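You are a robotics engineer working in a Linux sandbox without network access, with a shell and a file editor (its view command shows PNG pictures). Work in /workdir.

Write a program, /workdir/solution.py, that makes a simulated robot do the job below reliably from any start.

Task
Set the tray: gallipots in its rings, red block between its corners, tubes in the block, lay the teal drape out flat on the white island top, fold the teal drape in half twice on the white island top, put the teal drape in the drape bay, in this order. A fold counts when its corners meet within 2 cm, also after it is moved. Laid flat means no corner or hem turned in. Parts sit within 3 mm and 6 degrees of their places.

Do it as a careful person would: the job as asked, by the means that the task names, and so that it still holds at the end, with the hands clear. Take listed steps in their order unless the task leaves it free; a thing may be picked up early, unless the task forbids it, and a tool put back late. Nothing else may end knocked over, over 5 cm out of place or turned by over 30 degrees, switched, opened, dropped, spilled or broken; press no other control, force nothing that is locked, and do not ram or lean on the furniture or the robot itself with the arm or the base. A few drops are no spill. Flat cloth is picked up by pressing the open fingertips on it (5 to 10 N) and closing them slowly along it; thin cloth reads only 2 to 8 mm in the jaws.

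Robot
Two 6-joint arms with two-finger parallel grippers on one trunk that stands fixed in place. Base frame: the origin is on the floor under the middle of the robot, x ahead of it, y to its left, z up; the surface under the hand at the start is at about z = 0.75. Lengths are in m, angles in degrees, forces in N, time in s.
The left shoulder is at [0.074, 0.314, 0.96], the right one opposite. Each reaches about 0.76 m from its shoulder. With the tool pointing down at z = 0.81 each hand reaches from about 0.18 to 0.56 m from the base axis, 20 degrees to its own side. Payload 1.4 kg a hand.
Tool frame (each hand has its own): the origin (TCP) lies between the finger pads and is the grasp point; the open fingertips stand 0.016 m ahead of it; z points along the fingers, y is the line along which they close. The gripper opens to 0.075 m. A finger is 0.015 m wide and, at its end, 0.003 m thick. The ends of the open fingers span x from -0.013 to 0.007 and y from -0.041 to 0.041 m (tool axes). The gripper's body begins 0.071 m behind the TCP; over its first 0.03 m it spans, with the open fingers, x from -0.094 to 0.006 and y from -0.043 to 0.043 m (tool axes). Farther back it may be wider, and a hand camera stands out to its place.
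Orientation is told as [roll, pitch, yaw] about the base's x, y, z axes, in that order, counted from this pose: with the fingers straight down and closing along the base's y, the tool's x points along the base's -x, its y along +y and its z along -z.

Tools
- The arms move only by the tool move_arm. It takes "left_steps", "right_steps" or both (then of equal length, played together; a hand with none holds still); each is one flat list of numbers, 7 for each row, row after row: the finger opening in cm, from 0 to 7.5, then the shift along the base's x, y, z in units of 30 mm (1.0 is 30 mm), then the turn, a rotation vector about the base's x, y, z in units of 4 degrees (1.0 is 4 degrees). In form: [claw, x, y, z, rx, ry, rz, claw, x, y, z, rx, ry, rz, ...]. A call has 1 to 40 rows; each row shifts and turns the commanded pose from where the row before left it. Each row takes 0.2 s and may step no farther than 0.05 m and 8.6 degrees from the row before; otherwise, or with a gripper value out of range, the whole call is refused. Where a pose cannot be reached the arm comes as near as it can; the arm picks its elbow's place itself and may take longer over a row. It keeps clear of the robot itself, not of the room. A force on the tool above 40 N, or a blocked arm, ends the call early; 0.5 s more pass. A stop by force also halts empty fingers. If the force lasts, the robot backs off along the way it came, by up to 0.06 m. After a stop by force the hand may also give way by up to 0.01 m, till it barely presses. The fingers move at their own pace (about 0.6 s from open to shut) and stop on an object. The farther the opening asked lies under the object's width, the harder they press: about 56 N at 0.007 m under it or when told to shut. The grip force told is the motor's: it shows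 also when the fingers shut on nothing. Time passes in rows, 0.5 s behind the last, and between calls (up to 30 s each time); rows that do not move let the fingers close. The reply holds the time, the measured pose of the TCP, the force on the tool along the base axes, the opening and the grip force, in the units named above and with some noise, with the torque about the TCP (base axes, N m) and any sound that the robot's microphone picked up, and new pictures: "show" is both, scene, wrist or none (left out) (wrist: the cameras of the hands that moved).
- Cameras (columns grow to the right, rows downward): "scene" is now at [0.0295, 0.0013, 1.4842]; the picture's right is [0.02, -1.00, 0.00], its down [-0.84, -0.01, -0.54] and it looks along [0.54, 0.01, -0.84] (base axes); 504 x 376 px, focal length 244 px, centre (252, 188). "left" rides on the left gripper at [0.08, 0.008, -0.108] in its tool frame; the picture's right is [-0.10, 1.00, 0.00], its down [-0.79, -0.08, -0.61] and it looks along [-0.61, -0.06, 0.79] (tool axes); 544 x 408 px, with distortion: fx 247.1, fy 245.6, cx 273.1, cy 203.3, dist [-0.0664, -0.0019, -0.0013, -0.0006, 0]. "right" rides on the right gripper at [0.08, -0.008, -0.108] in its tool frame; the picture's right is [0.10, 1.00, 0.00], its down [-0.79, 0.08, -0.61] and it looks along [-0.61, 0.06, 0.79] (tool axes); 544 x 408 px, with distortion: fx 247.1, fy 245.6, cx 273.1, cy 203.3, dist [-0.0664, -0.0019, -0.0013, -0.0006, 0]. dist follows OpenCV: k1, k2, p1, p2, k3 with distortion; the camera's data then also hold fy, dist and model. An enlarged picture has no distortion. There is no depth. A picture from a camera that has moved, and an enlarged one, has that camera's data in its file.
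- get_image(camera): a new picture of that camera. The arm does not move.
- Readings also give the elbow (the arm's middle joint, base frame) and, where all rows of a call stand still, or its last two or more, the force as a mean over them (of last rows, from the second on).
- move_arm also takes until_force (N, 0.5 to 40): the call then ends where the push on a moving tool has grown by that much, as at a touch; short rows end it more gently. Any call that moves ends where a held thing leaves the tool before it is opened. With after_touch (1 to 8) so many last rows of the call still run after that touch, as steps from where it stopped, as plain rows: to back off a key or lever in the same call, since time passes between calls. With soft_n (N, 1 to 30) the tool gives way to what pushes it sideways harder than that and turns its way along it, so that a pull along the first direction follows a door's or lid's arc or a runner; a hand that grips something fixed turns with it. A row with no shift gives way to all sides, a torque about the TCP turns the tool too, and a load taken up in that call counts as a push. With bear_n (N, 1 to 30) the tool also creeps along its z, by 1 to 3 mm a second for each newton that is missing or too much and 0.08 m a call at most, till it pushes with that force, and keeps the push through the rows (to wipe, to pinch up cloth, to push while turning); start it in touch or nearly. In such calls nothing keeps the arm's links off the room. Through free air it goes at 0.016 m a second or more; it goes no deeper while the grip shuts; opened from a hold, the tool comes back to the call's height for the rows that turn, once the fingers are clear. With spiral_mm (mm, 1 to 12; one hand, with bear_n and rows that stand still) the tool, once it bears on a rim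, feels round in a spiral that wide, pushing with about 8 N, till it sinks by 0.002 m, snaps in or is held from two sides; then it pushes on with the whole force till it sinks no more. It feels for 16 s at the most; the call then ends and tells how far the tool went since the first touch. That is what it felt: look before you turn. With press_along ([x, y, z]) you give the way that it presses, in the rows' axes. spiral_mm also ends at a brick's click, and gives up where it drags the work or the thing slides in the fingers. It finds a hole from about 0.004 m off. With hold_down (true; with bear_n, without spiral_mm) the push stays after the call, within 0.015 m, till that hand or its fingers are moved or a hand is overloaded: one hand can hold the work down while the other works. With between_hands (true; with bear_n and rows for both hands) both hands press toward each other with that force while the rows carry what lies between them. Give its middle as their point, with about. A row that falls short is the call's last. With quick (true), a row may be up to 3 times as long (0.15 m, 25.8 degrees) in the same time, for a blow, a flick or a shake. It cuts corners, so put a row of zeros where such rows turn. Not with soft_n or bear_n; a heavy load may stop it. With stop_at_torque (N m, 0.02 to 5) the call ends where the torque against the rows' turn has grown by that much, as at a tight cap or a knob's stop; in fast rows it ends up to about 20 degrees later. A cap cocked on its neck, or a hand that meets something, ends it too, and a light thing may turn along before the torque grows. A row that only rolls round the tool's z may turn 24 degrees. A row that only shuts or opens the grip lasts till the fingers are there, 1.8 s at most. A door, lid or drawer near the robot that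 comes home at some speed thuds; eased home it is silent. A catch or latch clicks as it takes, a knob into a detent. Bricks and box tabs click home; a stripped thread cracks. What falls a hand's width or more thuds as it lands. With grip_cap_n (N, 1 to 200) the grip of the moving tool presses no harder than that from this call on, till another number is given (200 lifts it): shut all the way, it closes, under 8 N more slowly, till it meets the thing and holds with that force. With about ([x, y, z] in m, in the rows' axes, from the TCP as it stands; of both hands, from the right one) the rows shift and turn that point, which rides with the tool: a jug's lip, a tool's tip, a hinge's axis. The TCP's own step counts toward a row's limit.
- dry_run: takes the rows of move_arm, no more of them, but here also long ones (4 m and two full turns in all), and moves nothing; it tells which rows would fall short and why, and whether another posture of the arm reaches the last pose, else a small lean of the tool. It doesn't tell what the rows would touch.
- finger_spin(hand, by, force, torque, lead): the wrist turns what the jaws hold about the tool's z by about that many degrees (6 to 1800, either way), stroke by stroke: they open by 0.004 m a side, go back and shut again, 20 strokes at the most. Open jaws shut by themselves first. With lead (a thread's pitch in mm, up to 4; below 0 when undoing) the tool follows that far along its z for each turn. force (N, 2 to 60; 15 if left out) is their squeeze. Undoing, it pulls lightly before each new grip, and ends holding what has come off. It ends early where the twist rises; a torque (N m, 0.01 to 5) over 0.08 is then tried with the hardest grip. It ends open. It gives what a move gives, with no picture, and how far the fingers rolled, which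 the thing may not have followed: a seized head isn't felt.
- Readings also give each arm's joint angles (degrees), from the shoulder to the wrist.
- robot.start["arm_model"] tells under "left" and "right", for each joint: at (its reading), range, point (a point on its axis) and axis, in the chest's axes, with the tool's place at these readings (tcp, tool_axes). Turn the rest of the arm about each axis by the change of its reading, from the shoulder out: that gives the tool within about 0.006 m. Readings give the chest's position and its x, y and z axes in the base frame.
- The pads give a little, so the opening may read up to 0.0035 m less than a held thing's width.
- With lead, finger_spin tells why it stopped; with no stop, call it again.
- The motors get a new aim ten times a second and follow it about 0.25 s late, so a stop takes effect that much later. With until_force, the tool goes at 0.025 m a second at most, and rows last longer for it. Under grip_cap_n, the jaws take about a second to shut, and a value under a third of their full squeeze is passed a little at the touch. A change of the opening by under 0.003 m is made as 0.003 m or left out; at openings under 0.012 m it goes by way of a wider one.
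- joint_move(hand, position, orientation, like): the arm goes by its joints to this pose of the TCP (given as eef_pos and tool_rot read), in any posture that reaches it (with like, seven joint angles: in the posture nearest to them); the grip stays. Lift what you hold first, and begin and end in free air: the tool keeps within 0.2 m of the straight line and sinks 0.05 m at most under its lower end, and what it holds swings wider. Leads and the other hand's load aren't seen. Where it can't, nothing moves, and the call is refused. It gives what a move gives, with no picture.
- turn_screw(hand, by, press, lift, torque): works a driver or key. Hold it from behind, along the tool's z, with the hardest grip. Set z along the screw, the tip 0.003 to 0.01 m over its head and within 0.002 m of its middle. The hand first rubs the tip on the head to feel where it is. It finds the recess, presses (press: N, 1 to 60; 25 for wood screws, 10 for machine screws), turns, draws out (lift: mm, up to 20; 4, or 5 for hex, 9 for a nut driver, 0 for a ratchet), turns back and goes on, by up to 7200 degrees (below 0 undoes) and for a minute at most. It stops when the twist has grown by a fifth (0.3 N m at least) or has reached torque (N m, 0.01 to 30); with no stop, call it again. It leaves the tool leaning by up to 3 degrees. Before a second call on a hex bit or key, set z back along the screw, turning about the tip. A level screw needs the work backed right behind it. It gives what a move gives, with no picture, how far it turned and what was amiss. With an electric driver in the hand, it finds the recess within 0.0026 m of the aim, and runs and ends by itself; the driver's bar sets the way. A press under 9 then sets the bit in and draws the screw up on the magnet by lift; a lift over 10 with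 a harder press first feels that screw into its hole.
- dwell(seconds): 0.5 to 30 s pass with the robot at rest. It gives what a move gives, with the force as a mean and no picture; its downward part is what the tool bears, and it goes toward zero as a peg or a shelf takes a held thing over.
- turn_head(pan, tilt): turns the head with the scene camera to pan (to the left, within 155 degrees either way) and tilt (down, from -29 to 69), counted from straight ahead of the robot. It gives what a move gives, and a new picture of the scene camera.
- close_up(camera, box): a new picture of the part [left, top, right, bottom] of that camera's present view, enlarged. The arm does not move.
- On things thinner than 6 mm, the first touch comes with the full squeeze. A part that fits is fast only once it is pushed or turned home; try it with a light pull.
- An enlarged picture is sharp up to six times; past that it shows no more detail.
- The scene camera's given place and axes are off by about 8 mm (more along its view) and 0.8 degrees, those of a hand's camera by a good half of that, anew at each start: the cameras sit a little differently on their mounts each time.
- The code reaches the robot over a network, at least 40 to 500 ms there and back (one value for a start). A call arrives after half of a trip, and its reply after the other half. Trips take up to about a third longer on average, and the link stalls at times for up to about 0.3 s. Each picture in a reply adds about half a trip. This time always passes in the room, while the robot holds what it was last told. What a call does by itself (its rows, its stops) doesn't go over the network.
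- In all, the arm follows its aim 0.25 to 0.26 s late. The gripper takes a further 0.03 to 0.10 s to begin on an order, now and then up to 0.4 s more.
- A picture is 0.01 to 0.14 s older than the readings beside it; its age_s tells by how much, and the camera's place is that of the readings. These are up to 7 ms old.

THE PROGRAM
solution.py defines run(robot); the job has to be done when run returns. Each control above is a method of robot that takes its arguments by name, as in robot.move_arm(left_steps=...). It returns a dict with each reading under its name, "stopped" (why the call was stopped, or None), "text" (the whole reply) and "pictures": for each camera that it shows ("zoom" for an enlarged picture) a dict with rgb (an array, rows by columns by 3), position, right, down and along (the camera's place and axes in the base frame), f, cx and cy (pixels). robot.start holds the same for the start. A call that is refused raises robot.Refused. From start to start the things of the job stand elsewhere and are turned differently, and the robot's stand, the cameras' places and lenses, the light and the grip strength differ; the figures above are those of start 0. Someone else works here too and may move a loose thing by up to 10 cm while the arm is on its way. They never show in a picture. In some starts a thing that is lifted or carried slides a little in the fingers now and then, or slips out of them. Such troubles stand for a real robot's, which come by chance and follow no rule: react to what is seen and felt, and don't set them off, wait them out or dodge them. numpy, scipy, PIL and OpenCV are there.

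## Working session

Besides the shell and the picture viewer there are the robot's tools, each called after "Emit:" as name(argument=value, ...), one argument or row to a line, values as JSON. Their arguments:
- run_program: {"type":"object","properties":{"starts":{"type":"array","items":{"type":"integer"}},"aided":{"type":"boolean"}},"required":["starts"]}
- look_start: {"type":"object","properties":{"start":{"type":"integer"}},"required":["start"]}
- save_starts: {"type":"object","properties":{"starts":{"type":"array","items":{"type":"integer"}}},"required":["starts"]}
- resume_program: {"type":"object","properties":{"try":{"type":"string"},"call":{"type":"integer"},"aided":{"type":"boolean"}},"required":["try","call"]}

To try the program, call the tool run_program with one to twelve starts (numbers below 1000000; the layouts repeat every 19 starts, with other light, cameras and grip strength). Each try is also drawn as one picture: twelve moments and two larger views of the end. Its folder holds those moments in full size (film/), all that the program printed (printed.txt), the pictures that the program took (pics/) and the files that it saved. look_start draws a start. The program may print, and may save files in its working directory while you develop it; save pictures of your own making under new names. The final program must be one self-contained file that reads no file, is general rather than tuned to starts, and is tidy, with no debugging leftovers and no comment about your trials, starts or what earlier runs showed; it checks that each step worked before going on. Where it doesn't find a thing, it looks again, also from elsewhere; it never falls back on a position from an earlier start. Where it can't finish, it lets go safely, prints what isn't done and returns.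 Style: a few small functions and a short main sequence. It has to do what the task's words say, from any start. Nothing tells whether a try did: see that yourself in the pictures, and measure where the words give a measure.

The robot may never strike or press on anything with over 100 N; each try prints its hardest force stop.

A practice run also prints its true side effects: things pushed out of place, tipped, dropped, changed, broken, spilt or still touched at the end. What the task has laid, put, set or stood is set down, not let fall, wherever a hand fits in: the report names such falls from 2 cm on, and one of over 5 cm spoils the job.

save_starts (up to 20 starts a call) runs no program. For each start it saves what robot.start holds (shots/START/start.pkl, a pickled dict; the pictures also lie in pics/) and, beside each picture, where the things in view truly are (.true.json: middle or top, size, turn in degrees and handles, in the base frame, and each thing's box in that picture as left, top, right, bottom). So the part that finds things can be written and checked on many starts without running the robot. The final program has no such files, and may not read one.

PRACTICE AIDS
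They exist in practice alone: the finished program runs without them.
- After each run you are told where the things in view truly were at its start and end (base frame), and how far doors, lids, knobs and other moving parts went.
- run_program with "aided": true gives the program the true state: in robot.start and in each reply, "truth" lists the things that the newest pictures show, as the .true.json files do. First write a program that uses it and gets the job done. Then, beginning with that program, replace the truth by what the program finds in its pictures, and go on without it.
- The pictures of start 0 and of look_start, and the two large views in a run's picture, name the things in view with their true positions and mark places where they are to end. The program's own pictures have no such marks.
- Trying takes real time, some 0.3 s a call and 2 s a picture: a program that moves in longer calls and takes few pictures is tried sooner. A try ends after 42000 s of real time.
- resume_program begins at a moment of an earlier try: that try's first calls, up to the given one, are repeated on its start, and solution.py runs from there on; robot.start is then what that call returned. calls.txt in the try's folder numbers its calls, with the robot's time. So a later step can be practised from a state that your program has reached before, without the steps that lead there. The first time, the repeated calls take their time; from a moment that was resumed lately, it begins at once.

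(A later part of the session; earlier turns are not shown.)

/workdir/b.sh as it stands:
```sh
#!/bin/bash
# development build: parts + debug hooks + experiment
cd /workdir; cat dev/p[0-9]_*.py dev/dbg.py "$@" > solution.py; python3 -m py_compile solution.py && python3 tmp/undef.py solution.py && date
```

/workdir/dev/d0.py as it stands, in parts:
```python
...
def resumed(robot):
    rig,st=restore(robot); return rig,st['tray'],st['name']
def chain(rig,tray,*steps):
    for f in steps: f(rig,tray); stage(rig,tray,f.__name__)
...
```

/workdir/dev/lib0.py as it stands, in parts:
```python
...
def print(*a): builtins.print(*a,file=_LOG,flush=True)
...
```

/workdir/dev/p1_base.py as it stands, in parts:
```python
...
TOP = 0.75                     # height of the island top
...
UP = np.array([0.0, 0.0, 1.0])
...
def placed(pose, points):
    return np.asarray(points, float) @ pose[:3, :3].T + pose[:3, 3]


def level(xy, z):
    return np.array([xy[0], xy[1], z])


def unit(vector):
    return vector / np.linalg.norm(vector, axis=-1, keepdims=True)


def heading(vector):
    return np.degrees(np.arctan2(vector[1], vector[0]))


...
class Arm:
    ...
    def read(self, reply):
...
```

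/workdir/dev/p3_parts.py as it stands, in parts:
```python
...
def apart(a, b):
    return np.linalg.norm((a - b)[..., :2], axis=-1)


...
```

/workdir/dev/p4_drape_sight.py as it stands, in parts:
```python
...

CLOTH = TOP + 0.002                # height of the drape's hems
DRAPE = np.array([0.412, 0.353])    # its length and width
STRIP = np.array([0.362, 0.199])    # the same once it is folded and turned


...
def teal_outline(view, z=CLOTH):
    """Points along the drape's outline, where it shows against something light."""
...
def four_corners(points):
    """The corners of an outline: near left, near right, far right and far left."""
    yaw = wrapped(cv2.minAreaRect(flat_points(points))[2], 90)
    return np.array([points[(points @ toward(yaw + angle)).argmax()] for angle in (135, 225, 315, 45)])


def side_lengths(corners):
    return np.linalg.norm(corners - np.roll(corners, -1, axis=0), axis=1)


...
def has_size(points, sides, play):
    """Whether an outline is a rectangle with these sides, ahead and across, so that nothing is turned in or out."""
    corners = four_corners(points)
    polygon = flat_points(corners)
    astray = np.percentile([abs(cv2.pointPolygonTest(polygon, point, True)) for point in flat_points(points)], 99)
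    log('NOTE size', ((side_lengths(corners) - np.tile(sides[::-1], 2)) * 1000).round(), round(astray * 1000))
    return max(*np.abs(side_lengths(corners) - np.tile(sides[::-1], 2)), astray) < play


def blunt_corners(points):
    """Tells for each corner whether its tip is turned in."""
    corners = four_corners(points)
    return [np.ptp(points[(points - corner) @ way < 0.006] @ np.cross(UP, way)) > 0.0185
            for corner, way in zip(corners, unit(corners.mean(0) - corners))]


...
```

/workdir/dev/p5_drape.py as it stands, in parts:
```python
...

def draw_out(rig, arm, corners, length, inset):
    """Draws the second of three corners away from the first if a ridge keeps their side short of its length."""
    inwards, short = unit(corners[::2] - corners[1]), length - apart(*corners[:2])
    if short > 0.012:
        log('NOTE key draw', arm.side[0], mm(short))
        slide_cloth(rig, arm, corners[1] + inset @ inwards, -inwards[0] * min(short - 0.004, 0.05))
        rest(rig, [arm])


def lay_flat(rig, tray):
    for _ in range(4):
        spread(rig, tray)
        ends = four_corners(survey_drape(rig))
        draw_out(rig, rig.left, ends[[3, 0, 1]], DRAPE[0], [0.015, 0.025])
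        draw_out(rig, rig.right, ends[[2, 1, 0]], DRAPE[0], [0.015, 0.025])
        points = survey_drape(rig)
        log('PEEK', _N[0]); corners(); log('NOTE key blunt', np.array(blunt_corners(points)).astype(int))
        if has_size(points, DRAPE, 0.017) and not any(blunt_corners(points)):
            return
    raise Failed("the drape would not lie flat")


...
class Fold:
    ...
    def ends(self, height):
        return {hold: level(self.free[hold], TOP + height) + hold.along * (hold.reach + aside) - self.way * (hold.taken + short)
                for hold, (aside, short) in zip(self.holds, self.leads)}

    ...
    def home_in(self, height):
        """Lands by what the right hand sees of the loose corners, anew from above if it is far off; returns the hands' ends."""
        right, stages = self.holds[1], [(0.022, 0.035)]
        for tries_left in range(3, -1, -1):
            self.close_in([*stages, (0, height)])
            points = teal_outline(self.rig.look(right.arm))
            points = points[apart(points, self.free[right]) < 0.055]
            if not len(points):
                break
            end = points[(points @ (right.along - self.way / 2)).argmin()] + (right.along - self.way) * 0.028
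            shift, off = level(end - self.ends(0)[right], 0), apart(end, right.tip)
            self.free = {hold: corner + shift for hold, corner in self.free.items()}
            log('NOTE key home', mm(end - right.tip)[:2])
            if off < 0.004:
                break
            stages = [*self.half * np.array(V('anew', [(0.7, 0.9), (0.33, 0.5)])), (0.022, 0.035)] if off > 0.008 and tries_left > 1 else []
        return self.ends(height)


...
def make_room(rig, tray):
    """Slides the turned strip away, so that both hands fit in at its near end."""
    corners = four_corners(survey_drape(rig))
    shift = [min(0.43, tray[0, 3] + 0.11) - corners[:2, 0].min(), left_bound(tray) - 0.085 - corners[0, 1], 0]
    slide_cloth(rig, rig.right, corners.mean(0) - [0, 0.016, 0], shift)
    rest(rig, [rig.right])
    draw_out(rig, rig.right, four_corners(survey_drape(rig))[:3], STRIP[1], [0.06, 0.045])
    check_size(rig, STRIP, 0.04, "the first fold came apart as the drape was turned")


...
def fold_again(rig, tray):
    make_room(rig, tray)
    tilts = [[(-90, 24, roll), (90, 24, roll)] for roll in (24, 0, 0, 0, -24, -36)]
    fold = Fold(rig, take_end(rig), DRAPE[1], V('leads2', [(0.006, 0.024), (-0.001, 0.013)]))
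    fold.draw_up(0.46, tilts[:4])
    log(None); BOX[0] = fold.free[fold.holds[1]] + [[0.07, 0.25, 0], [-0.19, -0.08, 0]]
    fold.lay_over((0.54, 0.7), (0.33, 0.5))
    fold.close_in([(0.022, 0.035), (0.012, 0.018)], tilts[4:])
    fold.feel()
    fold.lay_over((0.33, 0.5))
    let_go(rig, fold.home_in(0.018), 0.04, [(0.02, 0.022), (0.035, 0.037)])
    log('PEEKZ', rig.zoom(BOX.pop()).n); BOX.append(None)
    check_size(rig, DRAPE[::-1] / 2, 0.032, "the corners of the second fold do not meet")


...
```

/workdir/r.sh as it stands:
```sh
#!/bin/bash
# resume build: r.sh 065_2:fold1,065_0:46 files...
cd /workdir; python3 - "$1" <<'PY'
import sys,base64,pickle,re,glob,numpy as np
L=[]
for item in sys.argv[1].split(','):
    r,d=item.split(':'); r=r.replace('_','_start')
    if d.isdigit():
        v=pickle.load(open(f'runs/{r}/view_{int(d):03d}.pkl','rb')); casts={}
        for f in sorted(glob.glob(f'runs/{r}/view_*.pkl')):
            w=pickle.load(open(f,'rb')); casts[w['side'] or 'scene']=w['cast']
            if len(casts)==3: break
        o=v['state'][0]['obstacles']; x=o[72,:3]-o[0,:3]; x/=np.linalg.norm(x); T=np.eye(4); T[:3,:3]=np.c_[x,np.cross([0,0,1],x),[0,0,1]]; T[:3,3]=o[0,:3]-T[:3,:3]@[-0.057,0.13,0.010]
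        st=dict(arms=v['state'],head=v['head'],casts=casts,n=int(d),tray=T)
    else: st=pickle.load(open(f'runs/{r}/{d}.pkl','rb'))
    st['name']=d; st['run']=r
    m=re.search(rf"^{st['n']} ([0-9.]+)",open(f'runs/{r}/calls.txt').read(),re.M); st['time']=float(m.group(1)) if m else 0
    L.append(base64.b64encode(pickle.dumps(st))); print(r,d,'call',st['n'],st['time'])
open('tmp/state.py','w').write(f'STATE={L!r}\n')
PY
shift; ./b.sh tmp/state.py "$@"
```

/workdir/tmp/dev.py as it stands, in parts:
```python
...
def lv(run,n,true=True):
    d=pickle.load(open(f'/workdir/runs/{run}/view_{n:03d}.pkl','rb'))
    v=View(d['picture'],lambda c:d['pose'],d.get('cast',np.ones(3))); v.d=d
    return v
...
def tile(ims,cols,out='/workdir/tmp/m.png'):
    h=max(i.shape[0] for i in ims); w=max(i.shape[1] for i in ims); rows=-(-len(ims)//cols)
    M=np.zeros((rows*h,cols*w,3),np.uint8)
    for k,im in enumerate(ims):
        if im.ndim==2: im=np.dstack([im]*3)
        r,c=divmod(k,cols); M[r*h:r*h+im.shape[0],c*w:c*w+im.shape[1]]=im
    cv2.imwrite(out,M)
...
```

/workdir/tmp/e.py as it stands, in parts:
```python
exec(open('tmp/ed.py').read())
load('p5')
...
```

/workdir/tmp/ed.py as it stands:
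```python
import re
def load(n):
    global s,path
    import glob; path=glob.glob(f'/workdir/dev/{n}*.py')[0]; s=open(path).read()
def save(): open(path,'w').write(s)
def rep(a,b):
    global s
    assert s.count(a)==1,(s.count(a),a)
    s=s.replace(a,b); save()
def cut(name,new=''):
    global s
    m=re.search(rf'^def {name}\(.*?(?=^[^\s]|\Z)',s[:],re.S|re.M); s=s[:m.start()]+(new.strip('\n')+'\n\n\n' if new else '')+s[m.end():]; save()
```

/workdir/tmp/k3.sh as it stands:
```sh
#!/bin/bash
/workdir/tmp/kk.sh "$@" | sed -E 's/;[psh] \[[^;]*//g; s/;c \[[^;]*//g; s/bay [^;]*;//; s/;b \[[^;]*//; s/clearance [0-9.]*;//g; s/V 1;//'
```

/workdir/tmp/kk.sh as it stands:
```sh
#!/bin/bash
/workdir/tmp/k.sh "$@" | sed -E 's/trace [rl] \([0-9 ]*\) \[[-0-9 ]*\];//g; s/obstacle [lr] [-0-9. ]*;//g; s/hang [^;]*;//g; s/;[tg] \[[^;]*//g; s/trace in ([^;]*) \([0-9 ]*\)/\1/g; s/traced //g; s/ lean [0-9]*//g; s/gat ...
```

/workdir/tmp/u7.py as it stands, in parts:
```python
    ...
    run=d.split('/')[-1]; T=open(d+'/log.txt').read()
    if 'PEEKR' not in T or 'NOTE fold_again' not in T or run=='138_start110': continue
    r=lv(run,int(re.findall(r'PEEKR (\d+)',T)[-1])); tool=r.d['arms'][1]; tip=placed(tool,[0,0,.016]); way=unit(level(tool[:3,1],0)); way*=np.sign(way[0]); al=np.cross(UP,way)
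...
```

View /workdir/tmp/m.png

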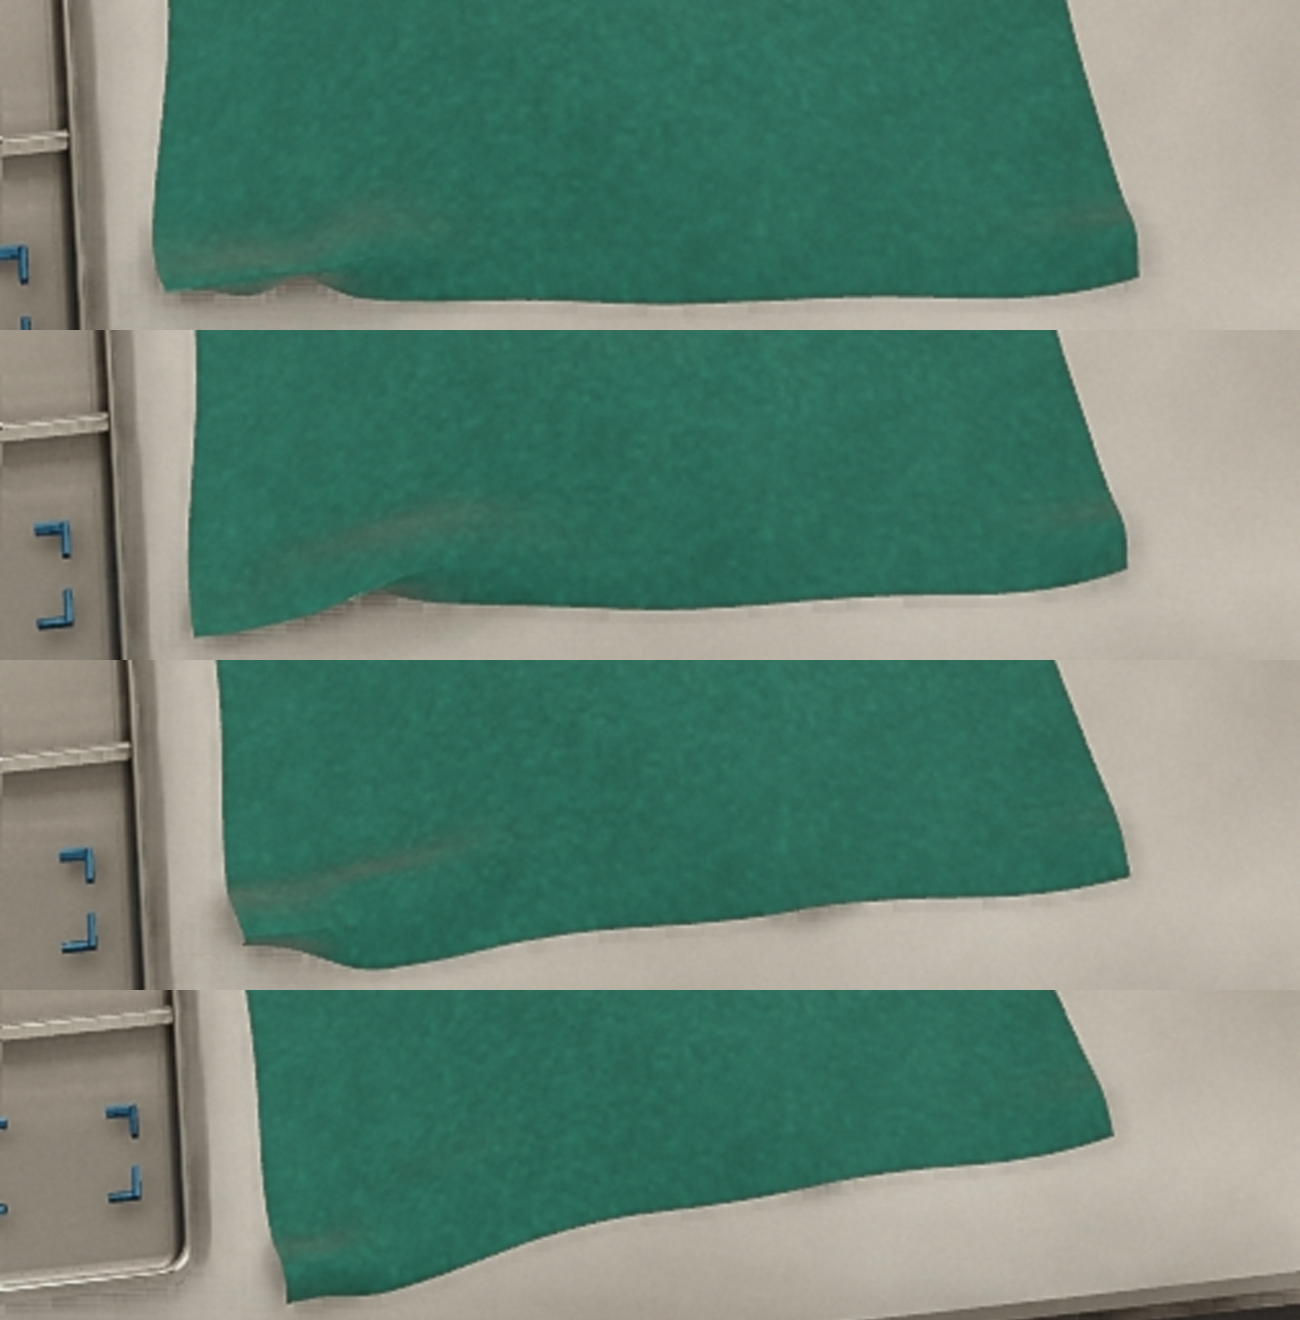

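```bash
cd /workdir && python3 - <<'E'
exec(open('tmp/ed.py').read()); load('p5')
rep("def draw_out(rig, arm, corners, length, inset):","def draw_out(rig, arm, corners, length, inset, farthest):")
rep("min(short - 0.004, 0.05))","min(short - 0.004, farthest))")
rep("""        draw_out(rig, rig.left, ends[[3, 0, 1]], DRAPE[0], [0.015, 0.025])
        draw_out(rig, rig.right, ends[[2, 1, 0]], DRAPE[0], [0.015, 0.025])
""","""        for arm, order in zip(rig.arms, ([3, 0, 1], [2, 1, 0])):
            draw_out(rig, arm, ends[order], FLAT[0], [0.015, 0.025], 0.01)
""")
rep("has_size(points, DRAPE, 0.017)","has_size(points, FLAT, 0.013)")
rep("STRIP[1], [0.06, 0.045])","STRIP[1], [0.06, 0.045], 0.05)")
load('p4')
rep("""STRIP = np.array([0.362, 0.199])    # the same once it is folded and turned
""","""FLAT = np.array([0.415, 0.353])     # the sides of its outline as it lies open
STRIP = np.array([0.362, 0.199])    # the same once it is folded and turned
""")
rep("CLOTH = TOP + 0.002                #","CLOTH = TOP + 0.002                 #")
rep("2)), astray) < play","2)), astray - 0.005) < play")
E
cat > dev/e49.py <<'E'
@guarded
def run(robot):
    rig,tray,name=resumed(robot); chain(rig,tray,lay_flat,fold_once,turn_strip,fold_again,stow)
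E
./r.sh 150_179:67 dev/d0.py dev/e49.py; tail -3 runs/150_start179/calls.txt | cut -c1-100
```

```text
150_start179 67 call 67 127.6
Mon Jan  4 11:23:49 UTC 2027
65 126.3 s move_arm
66 127.4 s turn_head
67 127.6 s close_up
```

Emit:
resume_program(
  try="150_start179",
  call=67,
  aided=true,
)

```text
start 179: the program ran to its end; ended at 610 s after 284 calls; force stops 0; side effects: none; picture: runs/152_start179/film.png
truly, at the start (base frame, m): steel gallipot middle [0.248, 0.361, 0.765], turned -91.0 degrees; steel gallipot middle [0.371, 0.371, 0.765], turned -70.0 degrees; red tube block middle [0.494, 0.393, 0.764], turned -120.0 degrees; flushing tube middle [0.58, 0.377, 0.794], turned -67.0 degrees; flushing tube middle [0.621, 0.395, 0.794], turned -67.0 degrees; teal drape middle [0.418, -0.247, 0.756], its own corners [[0.322, -0.099, 0.751], [0.283, -0.45, 0.751], [0.492, -0.375, 0.751], [0.533, -0.041, 0.751]], 48% lying open; white island top top [0.475, -0.165, 0.75], turned -90.0 degrees; drape bay top [0.486, 0.18, 0.754], turned -90.0 degrees; transfer tray middle [0.428, 0.18, 0.76], turned -90.0 degrees; island labels drawer middle [0.36, 0.115, 0.617], slid to 0.0 (shut 0.0, open 0.361); white tube stand middle [0.6, 0.386, 0.763], turned -67.0 degrees
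truly, at the end (base frame, m): steel gallipot middle [0.248, 0.361, 0.765], turned -91.0 degrees; steel gallipot middle [0.371, 0.371, 0.765], turned -70.0 degrees; red tube block middle [0.494, 0.393, 0.764], turned -120.0 degrees; flushing tube middle [0.58, 0.377, 0.794], turned -67.0 degrees; flushing tube middle [0.621, 0.395, 0.794], turned -67.0 degrees; teal drape middle [0.474, 0.171, 0.759], its own corners [[0.546, 0.067, 0.757], [0.546, 0.054, 0.765], [0.536, 0.055, 0.761], [0.539, 0.068, 0.755]], 27% lying open; white island top top [0.475, -0.165, 0.75], turned -90.0 degrees; drape bay top [0.486, 0.18, 0.754], turned -90.0 degrees; island denuding drawer middle [0.36, -0.495, 0.617], slid to 0.0 (shut 0.0, open 0.361); yellow carry incubator lid middle [0.329, -0.905, 0.913], turned to -0.0 degrees (shut 0.0, open 95.0); yellow carry incubator middle [0.34, -0.905, 0.838], turned 90.0 degrees
truly, parts that move: island labels drawer slides from 0 (shut) to 361 (open) mm: 0 at the start, 0 to 0 on the way, 0 at the end; island denuding drawer slides from 0 (shut) to 361 (open) mm: 0 at the start, 0 to 0 on the way, 0 at the end; yellow carry incubator lid turns from 0 (shut) to 95 (open) degrees: -0 at the start, -0 to -0 on the way, -0 at the end; island tissue drawer slides from 0 (shut) to 361 (open) mm: 0 at the start, 0 to 0 on the way, 0 at the end; island blocks drawer slides from 0 (shut) to 361 (open) mm: 0 at the start, 0 to 0 on the way, 0 at the end; island fourth cable flap turns from 0 (shut) to 95 (open) degrees: -0 at the start, -0 to -0 on the way, -0 at the end; island third cable flap turns from 0 (shut) to 95 (open) degrees: -0 at the start, -0 to -0 on the way, -0 at the end
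```

```bash
cd /workdir && tmp/k3.sh 152; grep "NOTE size\|blunt\|PEEK \|DRAPE\|scoop\|draw" runs/152_start179/log.txt | head -24
```

```text
152_179: draw l 16;blunt [0 1 0 0];@146;fold_once [-20 -2 23,6 13 16] max 30;@181;turned [2 16 23,12 -7 16] max 28;@193;G 28 [11. 7.];[166 40 26];hem 1;r 25;[146 57 42];hem 6;l 24;reach [36 191 119];home [-4 0];fold_again [4 -7 2,3 -19 0,0 -17 7] max 19;@299;G 27 [17. 10.];stow [7 -1 2,7 -14 10,-3 -13 6] max 18;@351;
NOTE scoop left 0.0024 taken 0.0368 reach 0.0149
NOTE scoop right 0.0022 taken 0.0363 reach 0.014
DRAPE [[506, 0, 1170], [520, -339, 1172], [540, -338, 803], [551, 17, 815]] {'top_z': 1.181, 'lies_open': 0.13}
DRAPE [[296, 6, 788], [304, -337, 781], [680, -326, 751], [660, 31, 752]] {'top_z': 0.798, 'lies_open': 0.95}
NOTE key draw l 16
PEEK 107
DRAPE [[235, 2, 751], [266, -340, 751], [676, -319, 751], [649, 38, 752]] {'top_z': 0.766, 'lies_open': 1.0}
NOTE key blunt [0 1 0 0]
NOTE size [-11.  -5.   1.   1.] 15
NOTE scoop left 0.0024 taken 0.0364 reach 0.0158
NOTE scoop right 0.0022 taken 0.0375 reach 0.0136
DRAPE [[519, 3, 1165], [520, -340, 1171], [543, -354, 796], [539, 3, 794]] {'top_z': 1.178, 'lies_open': 0.13}
DRAPE [[301, 11, 775], [304, -337, 781], [682, -345, 751], [683, 12, 752]] {'top_z': 0.795, 'lies_open': 0.96}
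PEEK 146
DRAPE [[270, 13, 751], [269, -338, 751], [682, -345, 751], [683, 12, 752]] {'top_z': 0.758, 'lies_open': 1.0}
NOTE key blunt [0 0 0 0]
NOTE size [-4. -2.  3. -2.] 11
DRAPE [[270, 13, 751], [269, -338, 751], [682, -345, 751], [683, 12, 752]] {'top_z': 0.758, 'lies_open': 1.0}
NOTE scoop right 0.0022 taken 0.0366 reach 0.0142
NOTE scoop left 0.0022 taken 0.0364 reach 0.0144
DRAPE [[429, -3, 771], [443, -343, 776], [478, -352, 751], [480, 5, 752]] {'top_z': 0.803, 'lies_open': 0.5}
NOTE size [ 10.  -0.  -3. -13.] 7
PEEK 181
DRAPE [[460, 3, 775], [484, -339, 767], [478, -352, 751], [480, 5, 752]] {'top_z': 0.775, 'lies_open': 0.51}
```

```bash
cd /workdir && cat > tmp/w2.py <<'E'
exec(open('/workdir/tmp/dev.py').read())
import re,warnings; warnings.simplefilter('ignore')
def log(*a): pass
O=[]
for d in sorted(glob.glob('/workdir/runs/*')):
    run=d.split('/')[-1]
    try: T=open(d+'/log.txt').read()
    except: continue
    for n,c in re.findall(r'PEEK (\d+)\nDRAPE (\[\[.*?\]\]).*\nNOTE key blunt',T):
        try: v=lv(run,int(n))
        except Exception as e: continue
        p=teal_outline(v); cs=four_corners(p); c=np.array(eval(c))
        w=[np.ptp(p[(p-k)@way<0.006]@np.cross(UP,way))*1000 for k,way in zip(cs,unit(cs.mean(0)-cs))]
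        O.append((max(w),run,n,np.round(w).tolist(),(side_lengths(c)-[353,412,357,412]).round().tolist(),c[:,2].tolist(),((side_lengths(cs)-np.tile(FLAT[::-1],2))*1000).round().tolist()))
print(len(O),np.percentile([o[0] for o in O],[10,50,80,90]))
for o in sorted(O)[-14:]: print(*o[1:])
E
python3 tmp/w2.py
```

```text
55 [14.042  15.3921 15.7178 16.8651]
144_start166 52 [13.0, 16.0, 13.0, 13.0] [3.0, 1.0, -1.0, 5.0] [751, 751, 751, 751] [2.0, -5.0, 1.0, 0.0]
148_start173 68 [14.0, 16.0, 13.0, 12.0] [2.0, 1.0, 0.0, 4.0] [751, 751, 751, 751] [1.0, -2.0, 2.0, 2.0]
144_start168 66 [11.0, 16.0, 14.0, 12.0] [-0.0, -0.0, -0.0, 2.0] [751, 751, 751, 752] [-1.0, -3.0, 2.0, -0.0]
148_start171 54 [14.0, 16.0, 14.0, 13.0] [1.0, 0.0, -1.0, 5.0] [751, 751, 751, 751] [1.0, -4.0, -1.0, 3.0]
148_start179 140 [15.0, 16.0, 13.0, 14.0] [-9.0, 0.0, 0.0, -33.0] [751, 751, 751, 751] [-11.0, -4.0, 2.0, -26.0]
152_start179 146 [11.0, 17.0, 14.0, 11.0] [-2.0, 1.0, 0.0, 1.0] [751, 751, 751, 752] [-4.0, -2.0, 3.0, -2.0]
140_start152 54 [11.0, 17.0, 13.0, 13.0] [-1.0, 0.0, -2.0, -3.0] [751, 751, 751, 758] [-2.0, -2.0, 1.0, 2.0]
140_start153 52 [14.0, 17.0, 14.0, 14.0] [1.0, 1.0, 0.0, 6.0] [751, 751, 751, 751] [-0.0, -4.0, 3.0, 2.0]
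151_start179 96 [10.0, 17.0, 16.0, 14.0] [1.0, -2.0, 1.0, -3.0] [752, 751, 751, 751] [-1.0, -7.0, 3.0, -7.0]
148_start179 83 [14.0, 17.0, 13.0, 14.0] [-6.0, 1.0, 0.0, -26.0] [752, 751, 751, 751] [-7.0, -3.0, 2.0, -28.0]
144_start152 54 [15.0, 18.0, 12.0, 11.0] [2.0, -2.0, -2.0, 5.0] [751, 751, 751, 751] [2.0, -4.0, 2.0, 3.0]
152_start179 107 [15.0, 19.0, 13.0, 13.0] [-10.0, -1.0, 1.0, 4.0] [751, 751, 751, 752] [-11.0, -5.0, 1.0, 1.0]
148_start179 54 [17.0, 19.0, 12.0, 11.0] [-3.0, -4.0, -1.0, -25.0] [751, 751, 751, 751] [-3.0, -7.0, 2.0, -25.0]
150_start179 67 [14.0, 22.0, 13.0, 14.0] [-1.0, -4.0, -1.0, -27.0] [751, 751, 751, 751] [0.0, -8.0, -1.0, -18.0]
```

```bash
cd /workdir && sed -i 's/np.cross(UP, way)) > 0.0185/np.cross(UP, way)) > 0.023/' dev/p4_drape_sight.py && cat > tmp/w3.py <<'E'
import re,glob,sys,numpy as np
np.set_printoptions(linewidth=200,precision=1,suppress=True); X=[]
for d in sorted(sum((glob.glob(f'/workdir/runs/{r}*') for r in sys.argv[1:]),[])):
    T=open(d+'/log.txt').read()
    try: S=[np.array(eval(re.findall(rf'NOTE {k} (\[\[.*?\]\])',T)[-1]))[:,:2] for k in ('fold_again','key p','key s','key h','key c','key b')]
    except IndexError: continue
    g=re.findall(r'NOTE key gather l (\S+) lean (\S+) (.*)',T)[-1]
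    D=np.diff(S,axis=0); bay=re.findall(r'NOTE key bay (.*)',T)[-1]
    X.append((S[-1][2]-S[0][2])@[-1,1]); X[-1]=(X[-1],d[-12:].replace('start',''),'C',D[:,2].tolist(),'B',(S[-1]-S[0])[1].tolist(),'A',(S[-1]-S[0])[0].tolist(),*g,bay,D[:,2])
for x in sorted(X,key=lambda x:x[0]): print(*x[1:-1])
print(np.mean([x[-1] for x in X],0).tolist().__repr__()[:0],np.mean([x[-1] for x in X],0).ravel(),np.std([x[-1] for x in X],0).ravel())
E
python3 tmp/w3.py 140 144 148 149 152
```

```text
140_150 C [[-2, -1], [0, -1], [-1, 1], [-2, 0], [0, -1]] B [0, 1] A [-1, 1] 0.0031 36 [13. 12.] [-87, -103] [119, 117]
140_153 C [[1, -2], [0, 0], [-2, -1], [-3, 2], [0, 0]] B [1, 1] A [2, 3] 0.0034 42 [15. 16.] [-113, -110] [113, 125]
144_161 C [[0, 0], [0, 0], [-2, -1], [-1, 1], [0, 0]] B [0, 0] A [1, 3] 0.004 36 [13. 14.] [-90, -101] [102, 116]
144_164 C [[-7, -2], [0, 1], [0, -2], [0, -1], [0, 0]] B [-2, -1] A [2, 0] 0.0068 36 [11. 13.] [-89, -98] [110, 123]
149_179 C [[0, -1], [0, 0], [0, 1], [0, 2], [0, 1]] B [3, 3] A [2, 2] 0.0034 36 [14.  9.] [-94, -118] [123, 106]
140_154 C [[-4, -1], [1, 0], [0, -1], [-1, 3], [0, 0]] B [-1, 5] A [0, 2] 0.0027 36 [10. 15.] [-95, -103] [113, 115]
144_166 C [[-5, -2], [0, 0], [1, 0], [-1, 2], [0, 0]] B [-2, 1] A [-1, 1] 0.0049 36 [10. 16.] [-82, -89] [99, 129]
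140_145 C [[-4, -2], [1, 0], [0, 0], [-4, 0], [0, 1]] B [-3, 1] A [-1, 2] 0.0031 36 [11. 11.] [-90, -103] [112, 114]
140_151 C [[-6, -4], [0, 0], [1, 1], [-2, 3], [1, 0]] B [-2, -1] A [1, 1] 0.0029 36 [10. 16.] [-78, -95] [111, 138]
144_152 C [[-3, -2], [0, 0], [-1, 0], [-4, -1], [0, 1]] B [-4, 2] A [-1, 4] 0.0042 36 [16. 16.] [-108, -94] [112, 124]
144_167 C [[-5, -3], [-1, -1], [1, 2], [-2, 1], [0, 0]] B [0, 1] A [-1, 1] 0.0044 36 [12. 15.] [-95, -99] [104, 115]
148_173 C [[0, 0], [0, 0], [-1, 0], [-3, 2], [0, 0]] B [1, 1] A [0, 3] 0.0035 36 [16. 10.] [-94, -119] [114, 108]
148_176 C [[-2, 0], [0, -1], [-1, 0], [-1, 3], [0, 0]] B [0, 2] A [-1, 3] 0.0036 36 [15. 15.] [-104, -103] [102, 119]
148_177 C [[-1, -1], [1, 0], [-1, 0], [-2, 4], [0, 0]] B [2, 1] A [1, 2] 0.0031 36 [11. 12.] [-90, -104] [124, 113]
140_152 C [[-3, -1], [0, 1], [0, -1], [-3, 3], [0, -1]] B [-3, -1] A [-1, 2] 0.0035 36 [14. 15.] [-94, -90] [116, 137]
144_160 C [[-3, 0], [-1, 0], [-1, 0], [0, 2], [0, 0]] B [-1, 5] A [1, 4] 0.0045 36 [12. 15.] [-99, -90] [106, 126]
144_163 C [[0, 0], [0, -1], [-2, 1], [-3, 1], [0, 1]] B [-1, 2] A [0, 2] 0.0032 36 [17. 12.] [-98, -110] [120, 118]
144_165 C [[-2, 0], [0, 1], [-1, -1], [-1, 2], [-1, 0]] B [-1, 4] A [0, 4] 0.0031 36 [10. 12.] [-91, -93] [105, 127]
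144_168 C [[1, -1], [-1, -3], [-3, 2], [-3, 3], [0, 0]] B [4, -1] A [1, 5] 0.0035 42 [ 9. 10.] [-121, -125] [110, 116]
148_171 C [[-5, -2], [-1, 1], [0, 0], [0, 2], [0, 0]] B [-1, 4] A [0, 3] 0.0041 36 [13. 13.] [-98, -102] [105, 116]
152_179 C [[1, -1], [0, 1], [-3, 0], [-1, 5], [0, -1]] B [4, 5] A [3, 6] 0.0027 42 [17. 10.] [-117, -125] [110, 112]
140_156 C [[-4, 0], [0, -1], [0, 2], [-1, 0], [-1, 1]] B [-1, 5] A [0, 1] 0.0033 36 [15.  8.] [-98, -99] [107, 118]
148_178 C [[-6, 0], [-1, -1], [0, -1], [-1, 2], [0, 0]] B [-5, 1] A [0, 3] 0.0036 36 [10. 13.] [-87, -99] [108, 120]
144_162 C [[-4, 0], [-1, 0], [-2, -1], [-3, 1], [0, -1]] B [-4, 3] A [1, 3] 0.0046 36 [12. 14.] [-79, -88] [122, 145]
148_172 C [[-4, 1], [0, 0], [-2, -1], [0, 3], [-1, -1]] B [-1, 2] A [0, 3] 0.0033 36 [15. 11.] [-105, -105] [99, 114]
148_175 C [[-7, -1], [1, 1], [-1, -1], [-1, 1], [-1, 0]] B [-6, 2] A [-2, 2] 0.0035 36 [16. 12.] [-79, -105] [123, 112]
140_155 C [[-2, 0], [-1, 0], [0, 0], [-3, 3], [0, 1]] B [-1, 5] A [1, 2] 0.0043 36 [10. 14.] [-94, -84] [102, 137]
140_160 C [[-2, -1], [0, -1], [0, 2], [-2, 5], [0, 1]] B [2, 1] A [3, 1] 0.0023 42 [13.  9.] [-102, -121] [123, 116]
144_157 C [[-6, -3], [1, 1], [-1, -1], [-4, 5], [1, -1]] B [-4, 1] A [-1, 2] 0.004 36 [11. 14.] [-90, -103] [118, 123]
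140_157 C [[-3, -1], [1, -1], [-5, 1], [-2, 5], [0, -1]] B [0, 5] A [0, 3] 0.0043 36 [15. 18.] [-103, -95] [95, 128]
140_159 C [[-2, 1], [0, 0], [-2, 2], [-3, 3], [0, -1]] B [-1, 6] A [0, 0] 0.0073 36 [14. 12.] [-104, -98] [93, 127]
144_151 C [[-3, 3], [0, 0], [1, 0], [-2, 4], [-1, 0]] B [4, 9] A [0, 3] 0.0046 36 [12. 10.] [-80, -97] [115, 138]
148_169 C [[-5, 2], [0, 0], [0, 0], [0, 6], [-1, 0]] B [0, 8] A [-1, 3] 0.0038 36 [14. 10.] [-83, -99] [107, 117]
148_170 C [[-6, 2], [1, 0], [-4, 2], [-2, 1], [-1, 0]] B [-2, 9] A [-1, 3] 0.0034 36 [14. 11.] [-78, -85] [124, 144]
140_158 C [[-3, 1], [-1, 0], [-3, 4], [0, 5], [-1, 0]] B [-1, 9] A [1, 3] 0.0043 36 [15. 11.] [-109, -104] [109, 124]
148_174 C [[-4, 0], [1, 1], [-4, 2], [-4, 9], [-1, -1]] B [-9, 10] A [1, 2] 0.0044 36 [13. 18.] [-93, -89] [97, 128]
148_180 C [[-6, 0], [0, 0], [-6, 5], [-4, 5], [1, 1]] B [-1, 9] A [2, 3] 0.0044 36 [13. 11.] [-90, -93] [101, 128]
 [-3.1 -0.6  0.  -0.1 -1.2  0.4 -1.9  2.6 -0.2 -0. ] [2.3 1.4 0.7 0.8 1.7 1.5 1.3 2.1 0.5 0.7]
```

```bash
cd /workdir && cat tmp/t22.py
```

```text
# statistics of the corner offsets in the packet's own frame, and best shifts
import sys,glob,re,numpy as np
np.set_printoptions(precision=1,suppress=True,linewidth=200)
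R=[];N=[]
for r in sys.argv[1:]:
  for d in sorted(glob.glob(f'/workdir/runs/{r}*')):
    T=open(d+'/log.txt').read(); S={n:eval(v) for n,v in re.findall(r'NOTE (?:key )?(fold_again|p|b) (\[\[.*\]\]) max',T)}
    if len(S)==3: R.append([S['fold_again'],S['p'],S['b']]); N.append(d.split('/')[-1])
R=np.array(R,float); print(len(R))
for k,n in enumerate(('fold','press','bay')):
    X=R[:,k]; print(n,'A-D',np.median(X[:,0],0),X[:,0].std(0),'C-D',np.median(X[:,2],0),X[:,2].std(0),'B-C',np.median(X[:,1]-X[:,2],0),(X[:,1]-X[:,2]).std(0),'B-A',np.median(X[:,1]-X[:,0],0),(X[:,1]-X[:,0]).std(0))
def worst(s):
    X=R.copy(); X[:,:,0,:2]+=s[:2]; X[:,:,1,1]+=s[2]; X[:,:,1:,:2]+=s[3:5]; X=np.concatenate([X,0*X[:,:,:1]],2)
    D=np.linalg.norm(X[:,:,:,None]-X[:,:,None],axis=-1).max((2,3)); return np.maximum(D[:,:2].min(1),D[:,2])
from scipy.optimize import minimize
f=lambda s:np.mean(1/(1+np.exp(-(worst(s)-20)/3)))
o=minimize(f,np.zeros(5),method='Powell'); print(f(np.zeros(5)),np.sort(worst(np.zeros(5)))); print(o.x,o.fun,np.sort(worst(o.x)))
rng=np.random.default_rng(0)
def sim(km=(1,1),kb=(1,1),ka=(1,1),stage=2,bx=None):
    X=R[:,stage]; a=X[:,0].copy(); b=X[:,1]-X[:,2]; m=(X[:,1]+X[:,2]-X[:,0])/2
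    for v,k in ((a,ka),(b,kb),(m,km)):
        mu=np.median(v,0)[:2]; v[:,:2]=(v[:,:2]-mu)*k+([mu[0] if bx is None else bx,0] if v is b else 0)
    i,j,k=rng.integers(len(X),size=(3,20000)); a,b,m=a[i],b[j],m[k]
    C=np.stack([a/2,m+b/2,m-b/2,-a/2],1); D=np.linalg.norm(C[:,:,None]-C[:,None],axis=-1)
    return (D.max((1,2))<20).mean().round(2),(D[:,[0,1,2,3],[1,2,3,0]].max(1)<20).mean().round(2)
X=R[:,2]; m=(X[:,1]+X[:,2]-X[:,0])/2; X=R[:,0]; m0=(X[:,1]+X[:,2]-X[:,0])/2; print('m',np.median(m0,0),m0.std(0),np.median(m,0),m.std(0))
for n,k in dict(base={},nostow=dict(stage=0),my=dict(km=(1,.5)),mx=dict(km=(.5,1)),m=dict(km=(.5,.5)),by=dict(kb=(1,.5)),bx=dict(bx=3),a=dict(ka=(.5,.5)),mb=dict(km=(.5,.5),kb=(1,.5)),mbx=dict(km=(.5,.5),bx=3)).items(): print(n,sim(**k))
for n,x,y in zip(N,m0,m): print(n[:3],n[9:],x[:2],y[:2],end=' | ')
```

```bash
cd /workdir && python3 - <<'E'
exec(open('tmp/ed.py').read()); load('p5')
rep("(right.along - self.way) * 0.028","right.along * 0.03 - self.way * 0.026")
rep("[(0.006, 0.024), (-0.001, 0.013)]","[(0.003, 0.023), (0.002, 0.012)]")
E
python3 tmp/u7.py 148 149 152; cat tmp/u8.py
```

```text
148_173  [-25. -21.] lean 30 w-h [-7. -9.] b [ 7. -7.] run [ 0. -4.] shut [-8. -3.] tip [31. 20.] later [-2. -4.] push 8
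152_179  [-20. -18.] lean 30 w-h [ -7. -11.] b [8. 5.] run [-6. -4.] shut [-4. -2.] tip [34. 21.] later [-2. -1.] push 9
149_179  [-14. -16.] lean 24 w-h [ -8. -10.] b [8. 1.] run [-5. -5.] shut [-3. -4.] tip [34. 20.] later [-4. -1.] push 8
148_169  [-15. -14.] lean 30 w-h [-4. -9.] b [7. 1.] run [-7. -4.] shut [-3. -2.] tip [34. 19.] later [-9. -9.] push 7
148_175  [-10.  -8.] lean 24 w-h [-10.  -6.] b [3. 4.] run [-7. -5.] shut [-2. -3.] tip [37. 18.] later [-5. -1.] push 9
148_177  [ -5. -13.] lean 24 w-h [-11. -10.] b [ 6. 10.] run [-7. -5.] shut [ 0. -1.] tip [32. 19.] later [-6. -6.] push 6
148_171  [-8. -5.] lean 24 w-h [-14. -11.] b [ 8. -8.] run [-5. -3.] shut [-2. -2.] tip [37. 17.] later [-1. -1.] push 8
148_172  [-6. -5.] lean 42 w-h [-11. -15.] b [4. 0.] run [-4. -4.] shut [ 0. -1.] tip [33. 20.] later [-2. -1.] push 8
148_170  [-3. -5.] lean 24 w-h [ -4. -12.] b [8. 7.] run [-5. -1.] shut [-4. -5.] tip [30. 20.] later [-3. -3.] push 5
148_176  [ 1. -4.] lean 24 w-h [-12.  -7.] b [5. 5.] run [-5. -3.] shut [5. 3.] tip [32. 20.] later [-3. -3.] push 5
148_178  [ 5. -4.] lean 24 w-h [-11. -11.] b [ 5. 13.] run [-4. -3.] shut [4. 3.] tip [32. 17.] later [-5. -1.] push 6
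148_174  [-1.  3.] lean 24 w-h [-13.  -5.] b [ 9. -3.] run [-4. -3.] shut [1. 1.] tip [31. 18.] later [-1.  0.] push 5
148_180  [2. 6.] lean 30 w-h [ -6. -14.] b [ 2. -2.] run [-6. -7.] shut [-2. -2.] tip [32. 21.] later [1. 3.] push 6
[ -7.7  -7.9  27.2  -9.  -10.1   6.1   2.   -4.8  -3.9  -1.4  -1.3  33.1  19.2  -3.3  -2.    7. ]
[8.5 7.7 5.1 3.2 2.7 2.  6.  1.9 1.4 3.3 2.3 2.  1.1 2.3 2.9 1.5]
[[ 1.   0.9 -0.2 -0.4 -0.1 -0.4  0.4 -0.2  0.1  0.8  0.6 -0.3 -0.3  0.1  0.4 -0.7]
 [ 0.9  1.  -0.1 -0.3 -0.1 -0.4 -0.1 -0.1 -0.   0.6  0.4 -0.2 -0.3  0.4  0.6 -0.6]]
exec(open('/workdir/tmp/dev.py').read())
import re
def log(*a): pass
ims=[]; np.set_printoptions(precision=0)
tr=lambda v:np.array(v.d['truth']['teal drape'][0]['own_corners'])[:,:3]
for d in sorted(sum((glob.glob(f'/workdir/runs/{r}*') for r in sys.argv[1:]),[])):
    run=d.split('/')[-1]; T=open(d+'/log.txt').read()
    n0=int(re.findall(r'PEEKE (\d+)',T)[-1]); n1=int(re.findall(r'PEEKR (\d+)',T)[-1])
    L=[(k,v) for k,v in ((k,lv(run,k)) for k in views(run) if n0<k<=n1) if v.d['side']=='right']
    print(run)
    for k,v in L:
        c=tr(v); tip=placed(v.d['tool'],[0,0,.016]); print('  ',k,'tip-D',(tip-c[3])*1000,'A',(c[0]-c[3])*1000,'B',(c[1]-c[3])*1000,'C',(c[2]-c[3])*1000,'D',c[3]*1000,v.d['width'])
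    for k in (L[2][0],L[4][0],n1,n1-1,int(re.findall(r'PEEKZ (\d+)',T)[-1])):
        v=lv(run,k); im=bgr(v)
        im=im[20:260,140:460] if v.d['side'] else cv2.resize(im,(320,240),interpolation=cv2.INTER_AREA)
        im=(255*(im/255.)**0.7).astype(np.uint8); cv2.putText(im,f'{run}#{k}',(3,14),0,.5,(0,0,255)); ims.append(im)
tile(ims,5)
```

```bash
cd /workdir && cat > tmp/w4.py <<'E'
exec(open('/workdir/tmp/dev.py').read())
import re,warnings; warnings.simplefilter('ignore')
def log(*a): pass
np.set_printoptions(precision=0); O=[]; X=[]
tr=lambda v:np.array(v.d['truth']['teal drape'][0]['own_corners'])[:,:3]
for d in sorted(sum((glob.glob(f'/workdir/runs/{r}*') for r in sys.argv[1:]),[])):
    run=d.split('/')[-1]; T=open(d+'/log.txt').read()
    if 'PEEKR' not in T or 'NOTE fold_again' not in T: continue
    r=lv(run,int(re.findall(r'PEEKR (\d+)',T)[-1])); tool=r.d['arms'][1]; tip=placed(tool,[0,0,.016]); way=unit(level(tool[:3,1],0)); way*=np.sign(way[0]); al=np.cross(UP,way); M=np.c_[way,al,UP]*1000
    F=np.array(eval(re.findall(r'DRAPE (\[\[.*?\]\])',T[:T.index('NOTE fold_again')])[-1]))/1000; p=teal_outline(r); p=p[apart(p,tip+way*.029-al*.023)<.06]
    e=p[(p@(al-0.5*way)).argmin()]; c=tr(r); ltip=placed(r.d['arms'][0],[0,0,.016])
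    z=lv(run,int(re.findall(r'PEEKZ (\d+)',T)[-1]))
    res=((F[1:3].mean(0)-F[3])@al-(tip-e)@al)*1000+26
    x=np.r_[res,((e-c[3])@M)[1],((c[1:3].mean(0)-tip)@M)[1],((c[1:3].mean(0)-c[3])@M)[1]-(tip-e)@al*1000+26,((F[1:3]-c[1:3]).mean(0)@M)[1],((F[3]-c[3])@M)[1],(c[1:3,2].mean()-.75)*1000,((c[0]-c[3])@M)[1:],apart(ltip,tip)*1000,heading(way),np.degrees(np.arcsin(tool[:3,2]@al))]
    X.append(x); O.append((res,f"{run.replace('start',''):8} res {x[0]:4.0f} e-D {x[1]:4.0f} BC-tip {x[2]:4.0f} before {x[3]:4.0f} relBC {x[4]:4.0f} relD {x[5]:4.0f} z {x[6]:3.0f} A {x[7:9]} span {x[9]:.0f} way {x[10]:.0f} lean {x[11]:.0f}"))
for o in sorted(O): print(o[1])
X=np.array(X); np.set_printoptions(precision=1); print(X.mean(0),X.std(0),np.corrcoef(X.T)[[0,3,4]],sep='\n')
E
python3 tmp/w4.py 144 147 148 149 152
```

```text
148_173  res  -23 e-D  -20 BC-tip  -28 before  -22 relBC   -1 relD    0 z  48 A [-3. 13.] span 136 way -2 lean 36
152_179  res  -19 e-D  -10 BC-tip  -24 before   -8 relBC  -11 relD    0 z  49 A [-4. 12.] span 136 way -5 lean 30
144_163  res  -18 e-D  -23 BC-tip  -18 before  -15 relBC   -2 relD    0 z  46 A [-3. 14.] span 128 way -2 lean 42
144_157  res  -17 e-D  -17 BC-tip  -27 before  -19 relBC    2 relD    0 z  38 A [-4.  2.] span 133 way -3 lean 42
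149_179  res  -15 e-D  -10 BC-tip  -26 before  -10 relBC   -5 relD    0 z  46 A [-4. 15.] span 136 way -3 lean 30
148_169  res  -15 e-D   -8 BC-tip  -36 before  -17 relBC    3 relD   -0 z  46 A [-6.  5.] span 132 way -2 lean 42
144_168  res  -14 e-D  -28 BC-tip   -8 before  -11 relBC   -3 relD    0 z  28 A [-0. 13.] span 118 way -7 lean 42
148_175  res   -9 e-D   -9 BC-tip  -27 before  -10 relBC    1 relD    0 z  47 A [-8.  5.] span 133 way -1 lean 36
148_177  res   -9 e-D  -13 BC-tip  -17 before   -5 relBC   -4 relD    0 z  46 A [-5.  5.] span 137 way -4 lean 36
144_152  res   -7 e-D  -15 BC-tip  -22 before  -11 relBC    4 relD    0 z  48 A [ 4. 16.] span 143 way -4 lean 36
148_171  res   -6 e-D  -10 BC-tip  -22 before   -6 relBC   -1 relD   -1 z  48 A [-2.  8.] span 140 way -5 lean 30
144_160  res   -6 e-D  -11 BC-tip  -25 before  -10 relBC    3 relD    0 z  44 A [-5.  9.] span 140 way -4 lean 36
148_172  res   -6 e-D  -17 BC-tip   -9 before   -0 relBC   -5 relD    0 z  49 A [-5.  7.] span 134 way -1 lean 36
144_162  res   -5 e-D  -23 BC-tip   -9 before   -6 relBC    2 relD    1 z  52 A [-8.  4.] span 138 way -2 lean 24
148_170  res   -4 e-D  -16 BC-tip  -15 before   -5 relBC    1 relD    0 z  42 A [-1. 12.] span 140 way -4 lean 36
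144_165  res   -3 e-D  -14 BC-tip   -9 before    3 relBC   -6 relD    0 z  51 A [-7.  8.] span 134 way -2 lean 24
144_151  res   -2 e-D  -14 BC-tip  -20 before   -8 relBC    6 relD    0 z  36 A [-2.  8.] span 143 way -4 lean 36
148_176  res   -2 e-D   -9 BC-tip  -14 before    3 relBC   -6 relD   -1 z  46 A [-3.  8.] span 134 way -5 lean 30
147_168  res   -2 e-D  -18 BC-tip  -14 before   -6 relBC    4 relD    0 z  30 A [-4.  2.] span 123 way -7 lean 30
144_167  res   -1 e-D  -12 BC-tip  -19 before   -5 relBC    4 relD    0 z  46 A [1. 3.] span 143 way -6 lean 30
144_161  res   -1 e-D  -13 BC-tip  -15 before   -2 relBC    1 relD    0 z  52 A [-1.  2.] span 141 way -2 lean 30
148_178  res    0 e-D  -19 BC-tip   -1 before    6 relBC   -5 relD    0 z  48 A [-3.  4.] span 136 way -3 lean 36
148_174  res    1 e-D    0 BC-tip  -26 before    0 relBC    1 relD    0 z  48 A [5. 6.] span 135 way 3 lean 24
148_180  res    4 e-D  -10 BC-tip  -12 before    4 relBC   -0 relD    0 z  48 A [-3.  6.] span 138 way -4 lean 24
144_164  res    6 e-D   -3 BC-tip  -21 before    2 relBC    4 relD    0 z  44 A [-5. 15.] span 128 way -2 lean 30
144_166  res    7 e-D    0 BC-tip  -26 before    1 relBC    7 relD    0 z  50 A [1. 6.] span 142 way -3 lean 24
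[ -6.3 -13.2 -18.9  -6.1  -0.3  -0.   45.4  -2.8   8.  135.5  -3.2  32.8]
[7.8 6.6 7.8 7.2 4.4 0.3 5.9 3.1 4.3 6.  2.  5.8]
[[ 1.   0.5  0.4  0.8  0.4 -0.1  0.1  0.2 -0.3  0.3  0.1 -0.6]
 [ 0.8  0.4  0.6  1.  -0.2 -0.1  0.3  0.1 -0.2  0.1  0.1 -0.7]
 [ 0.4  0.2 -0.4 -0.2  1.   0.2 -0.2  0.3 -0.2  0.2  0.  -0. ]]
```

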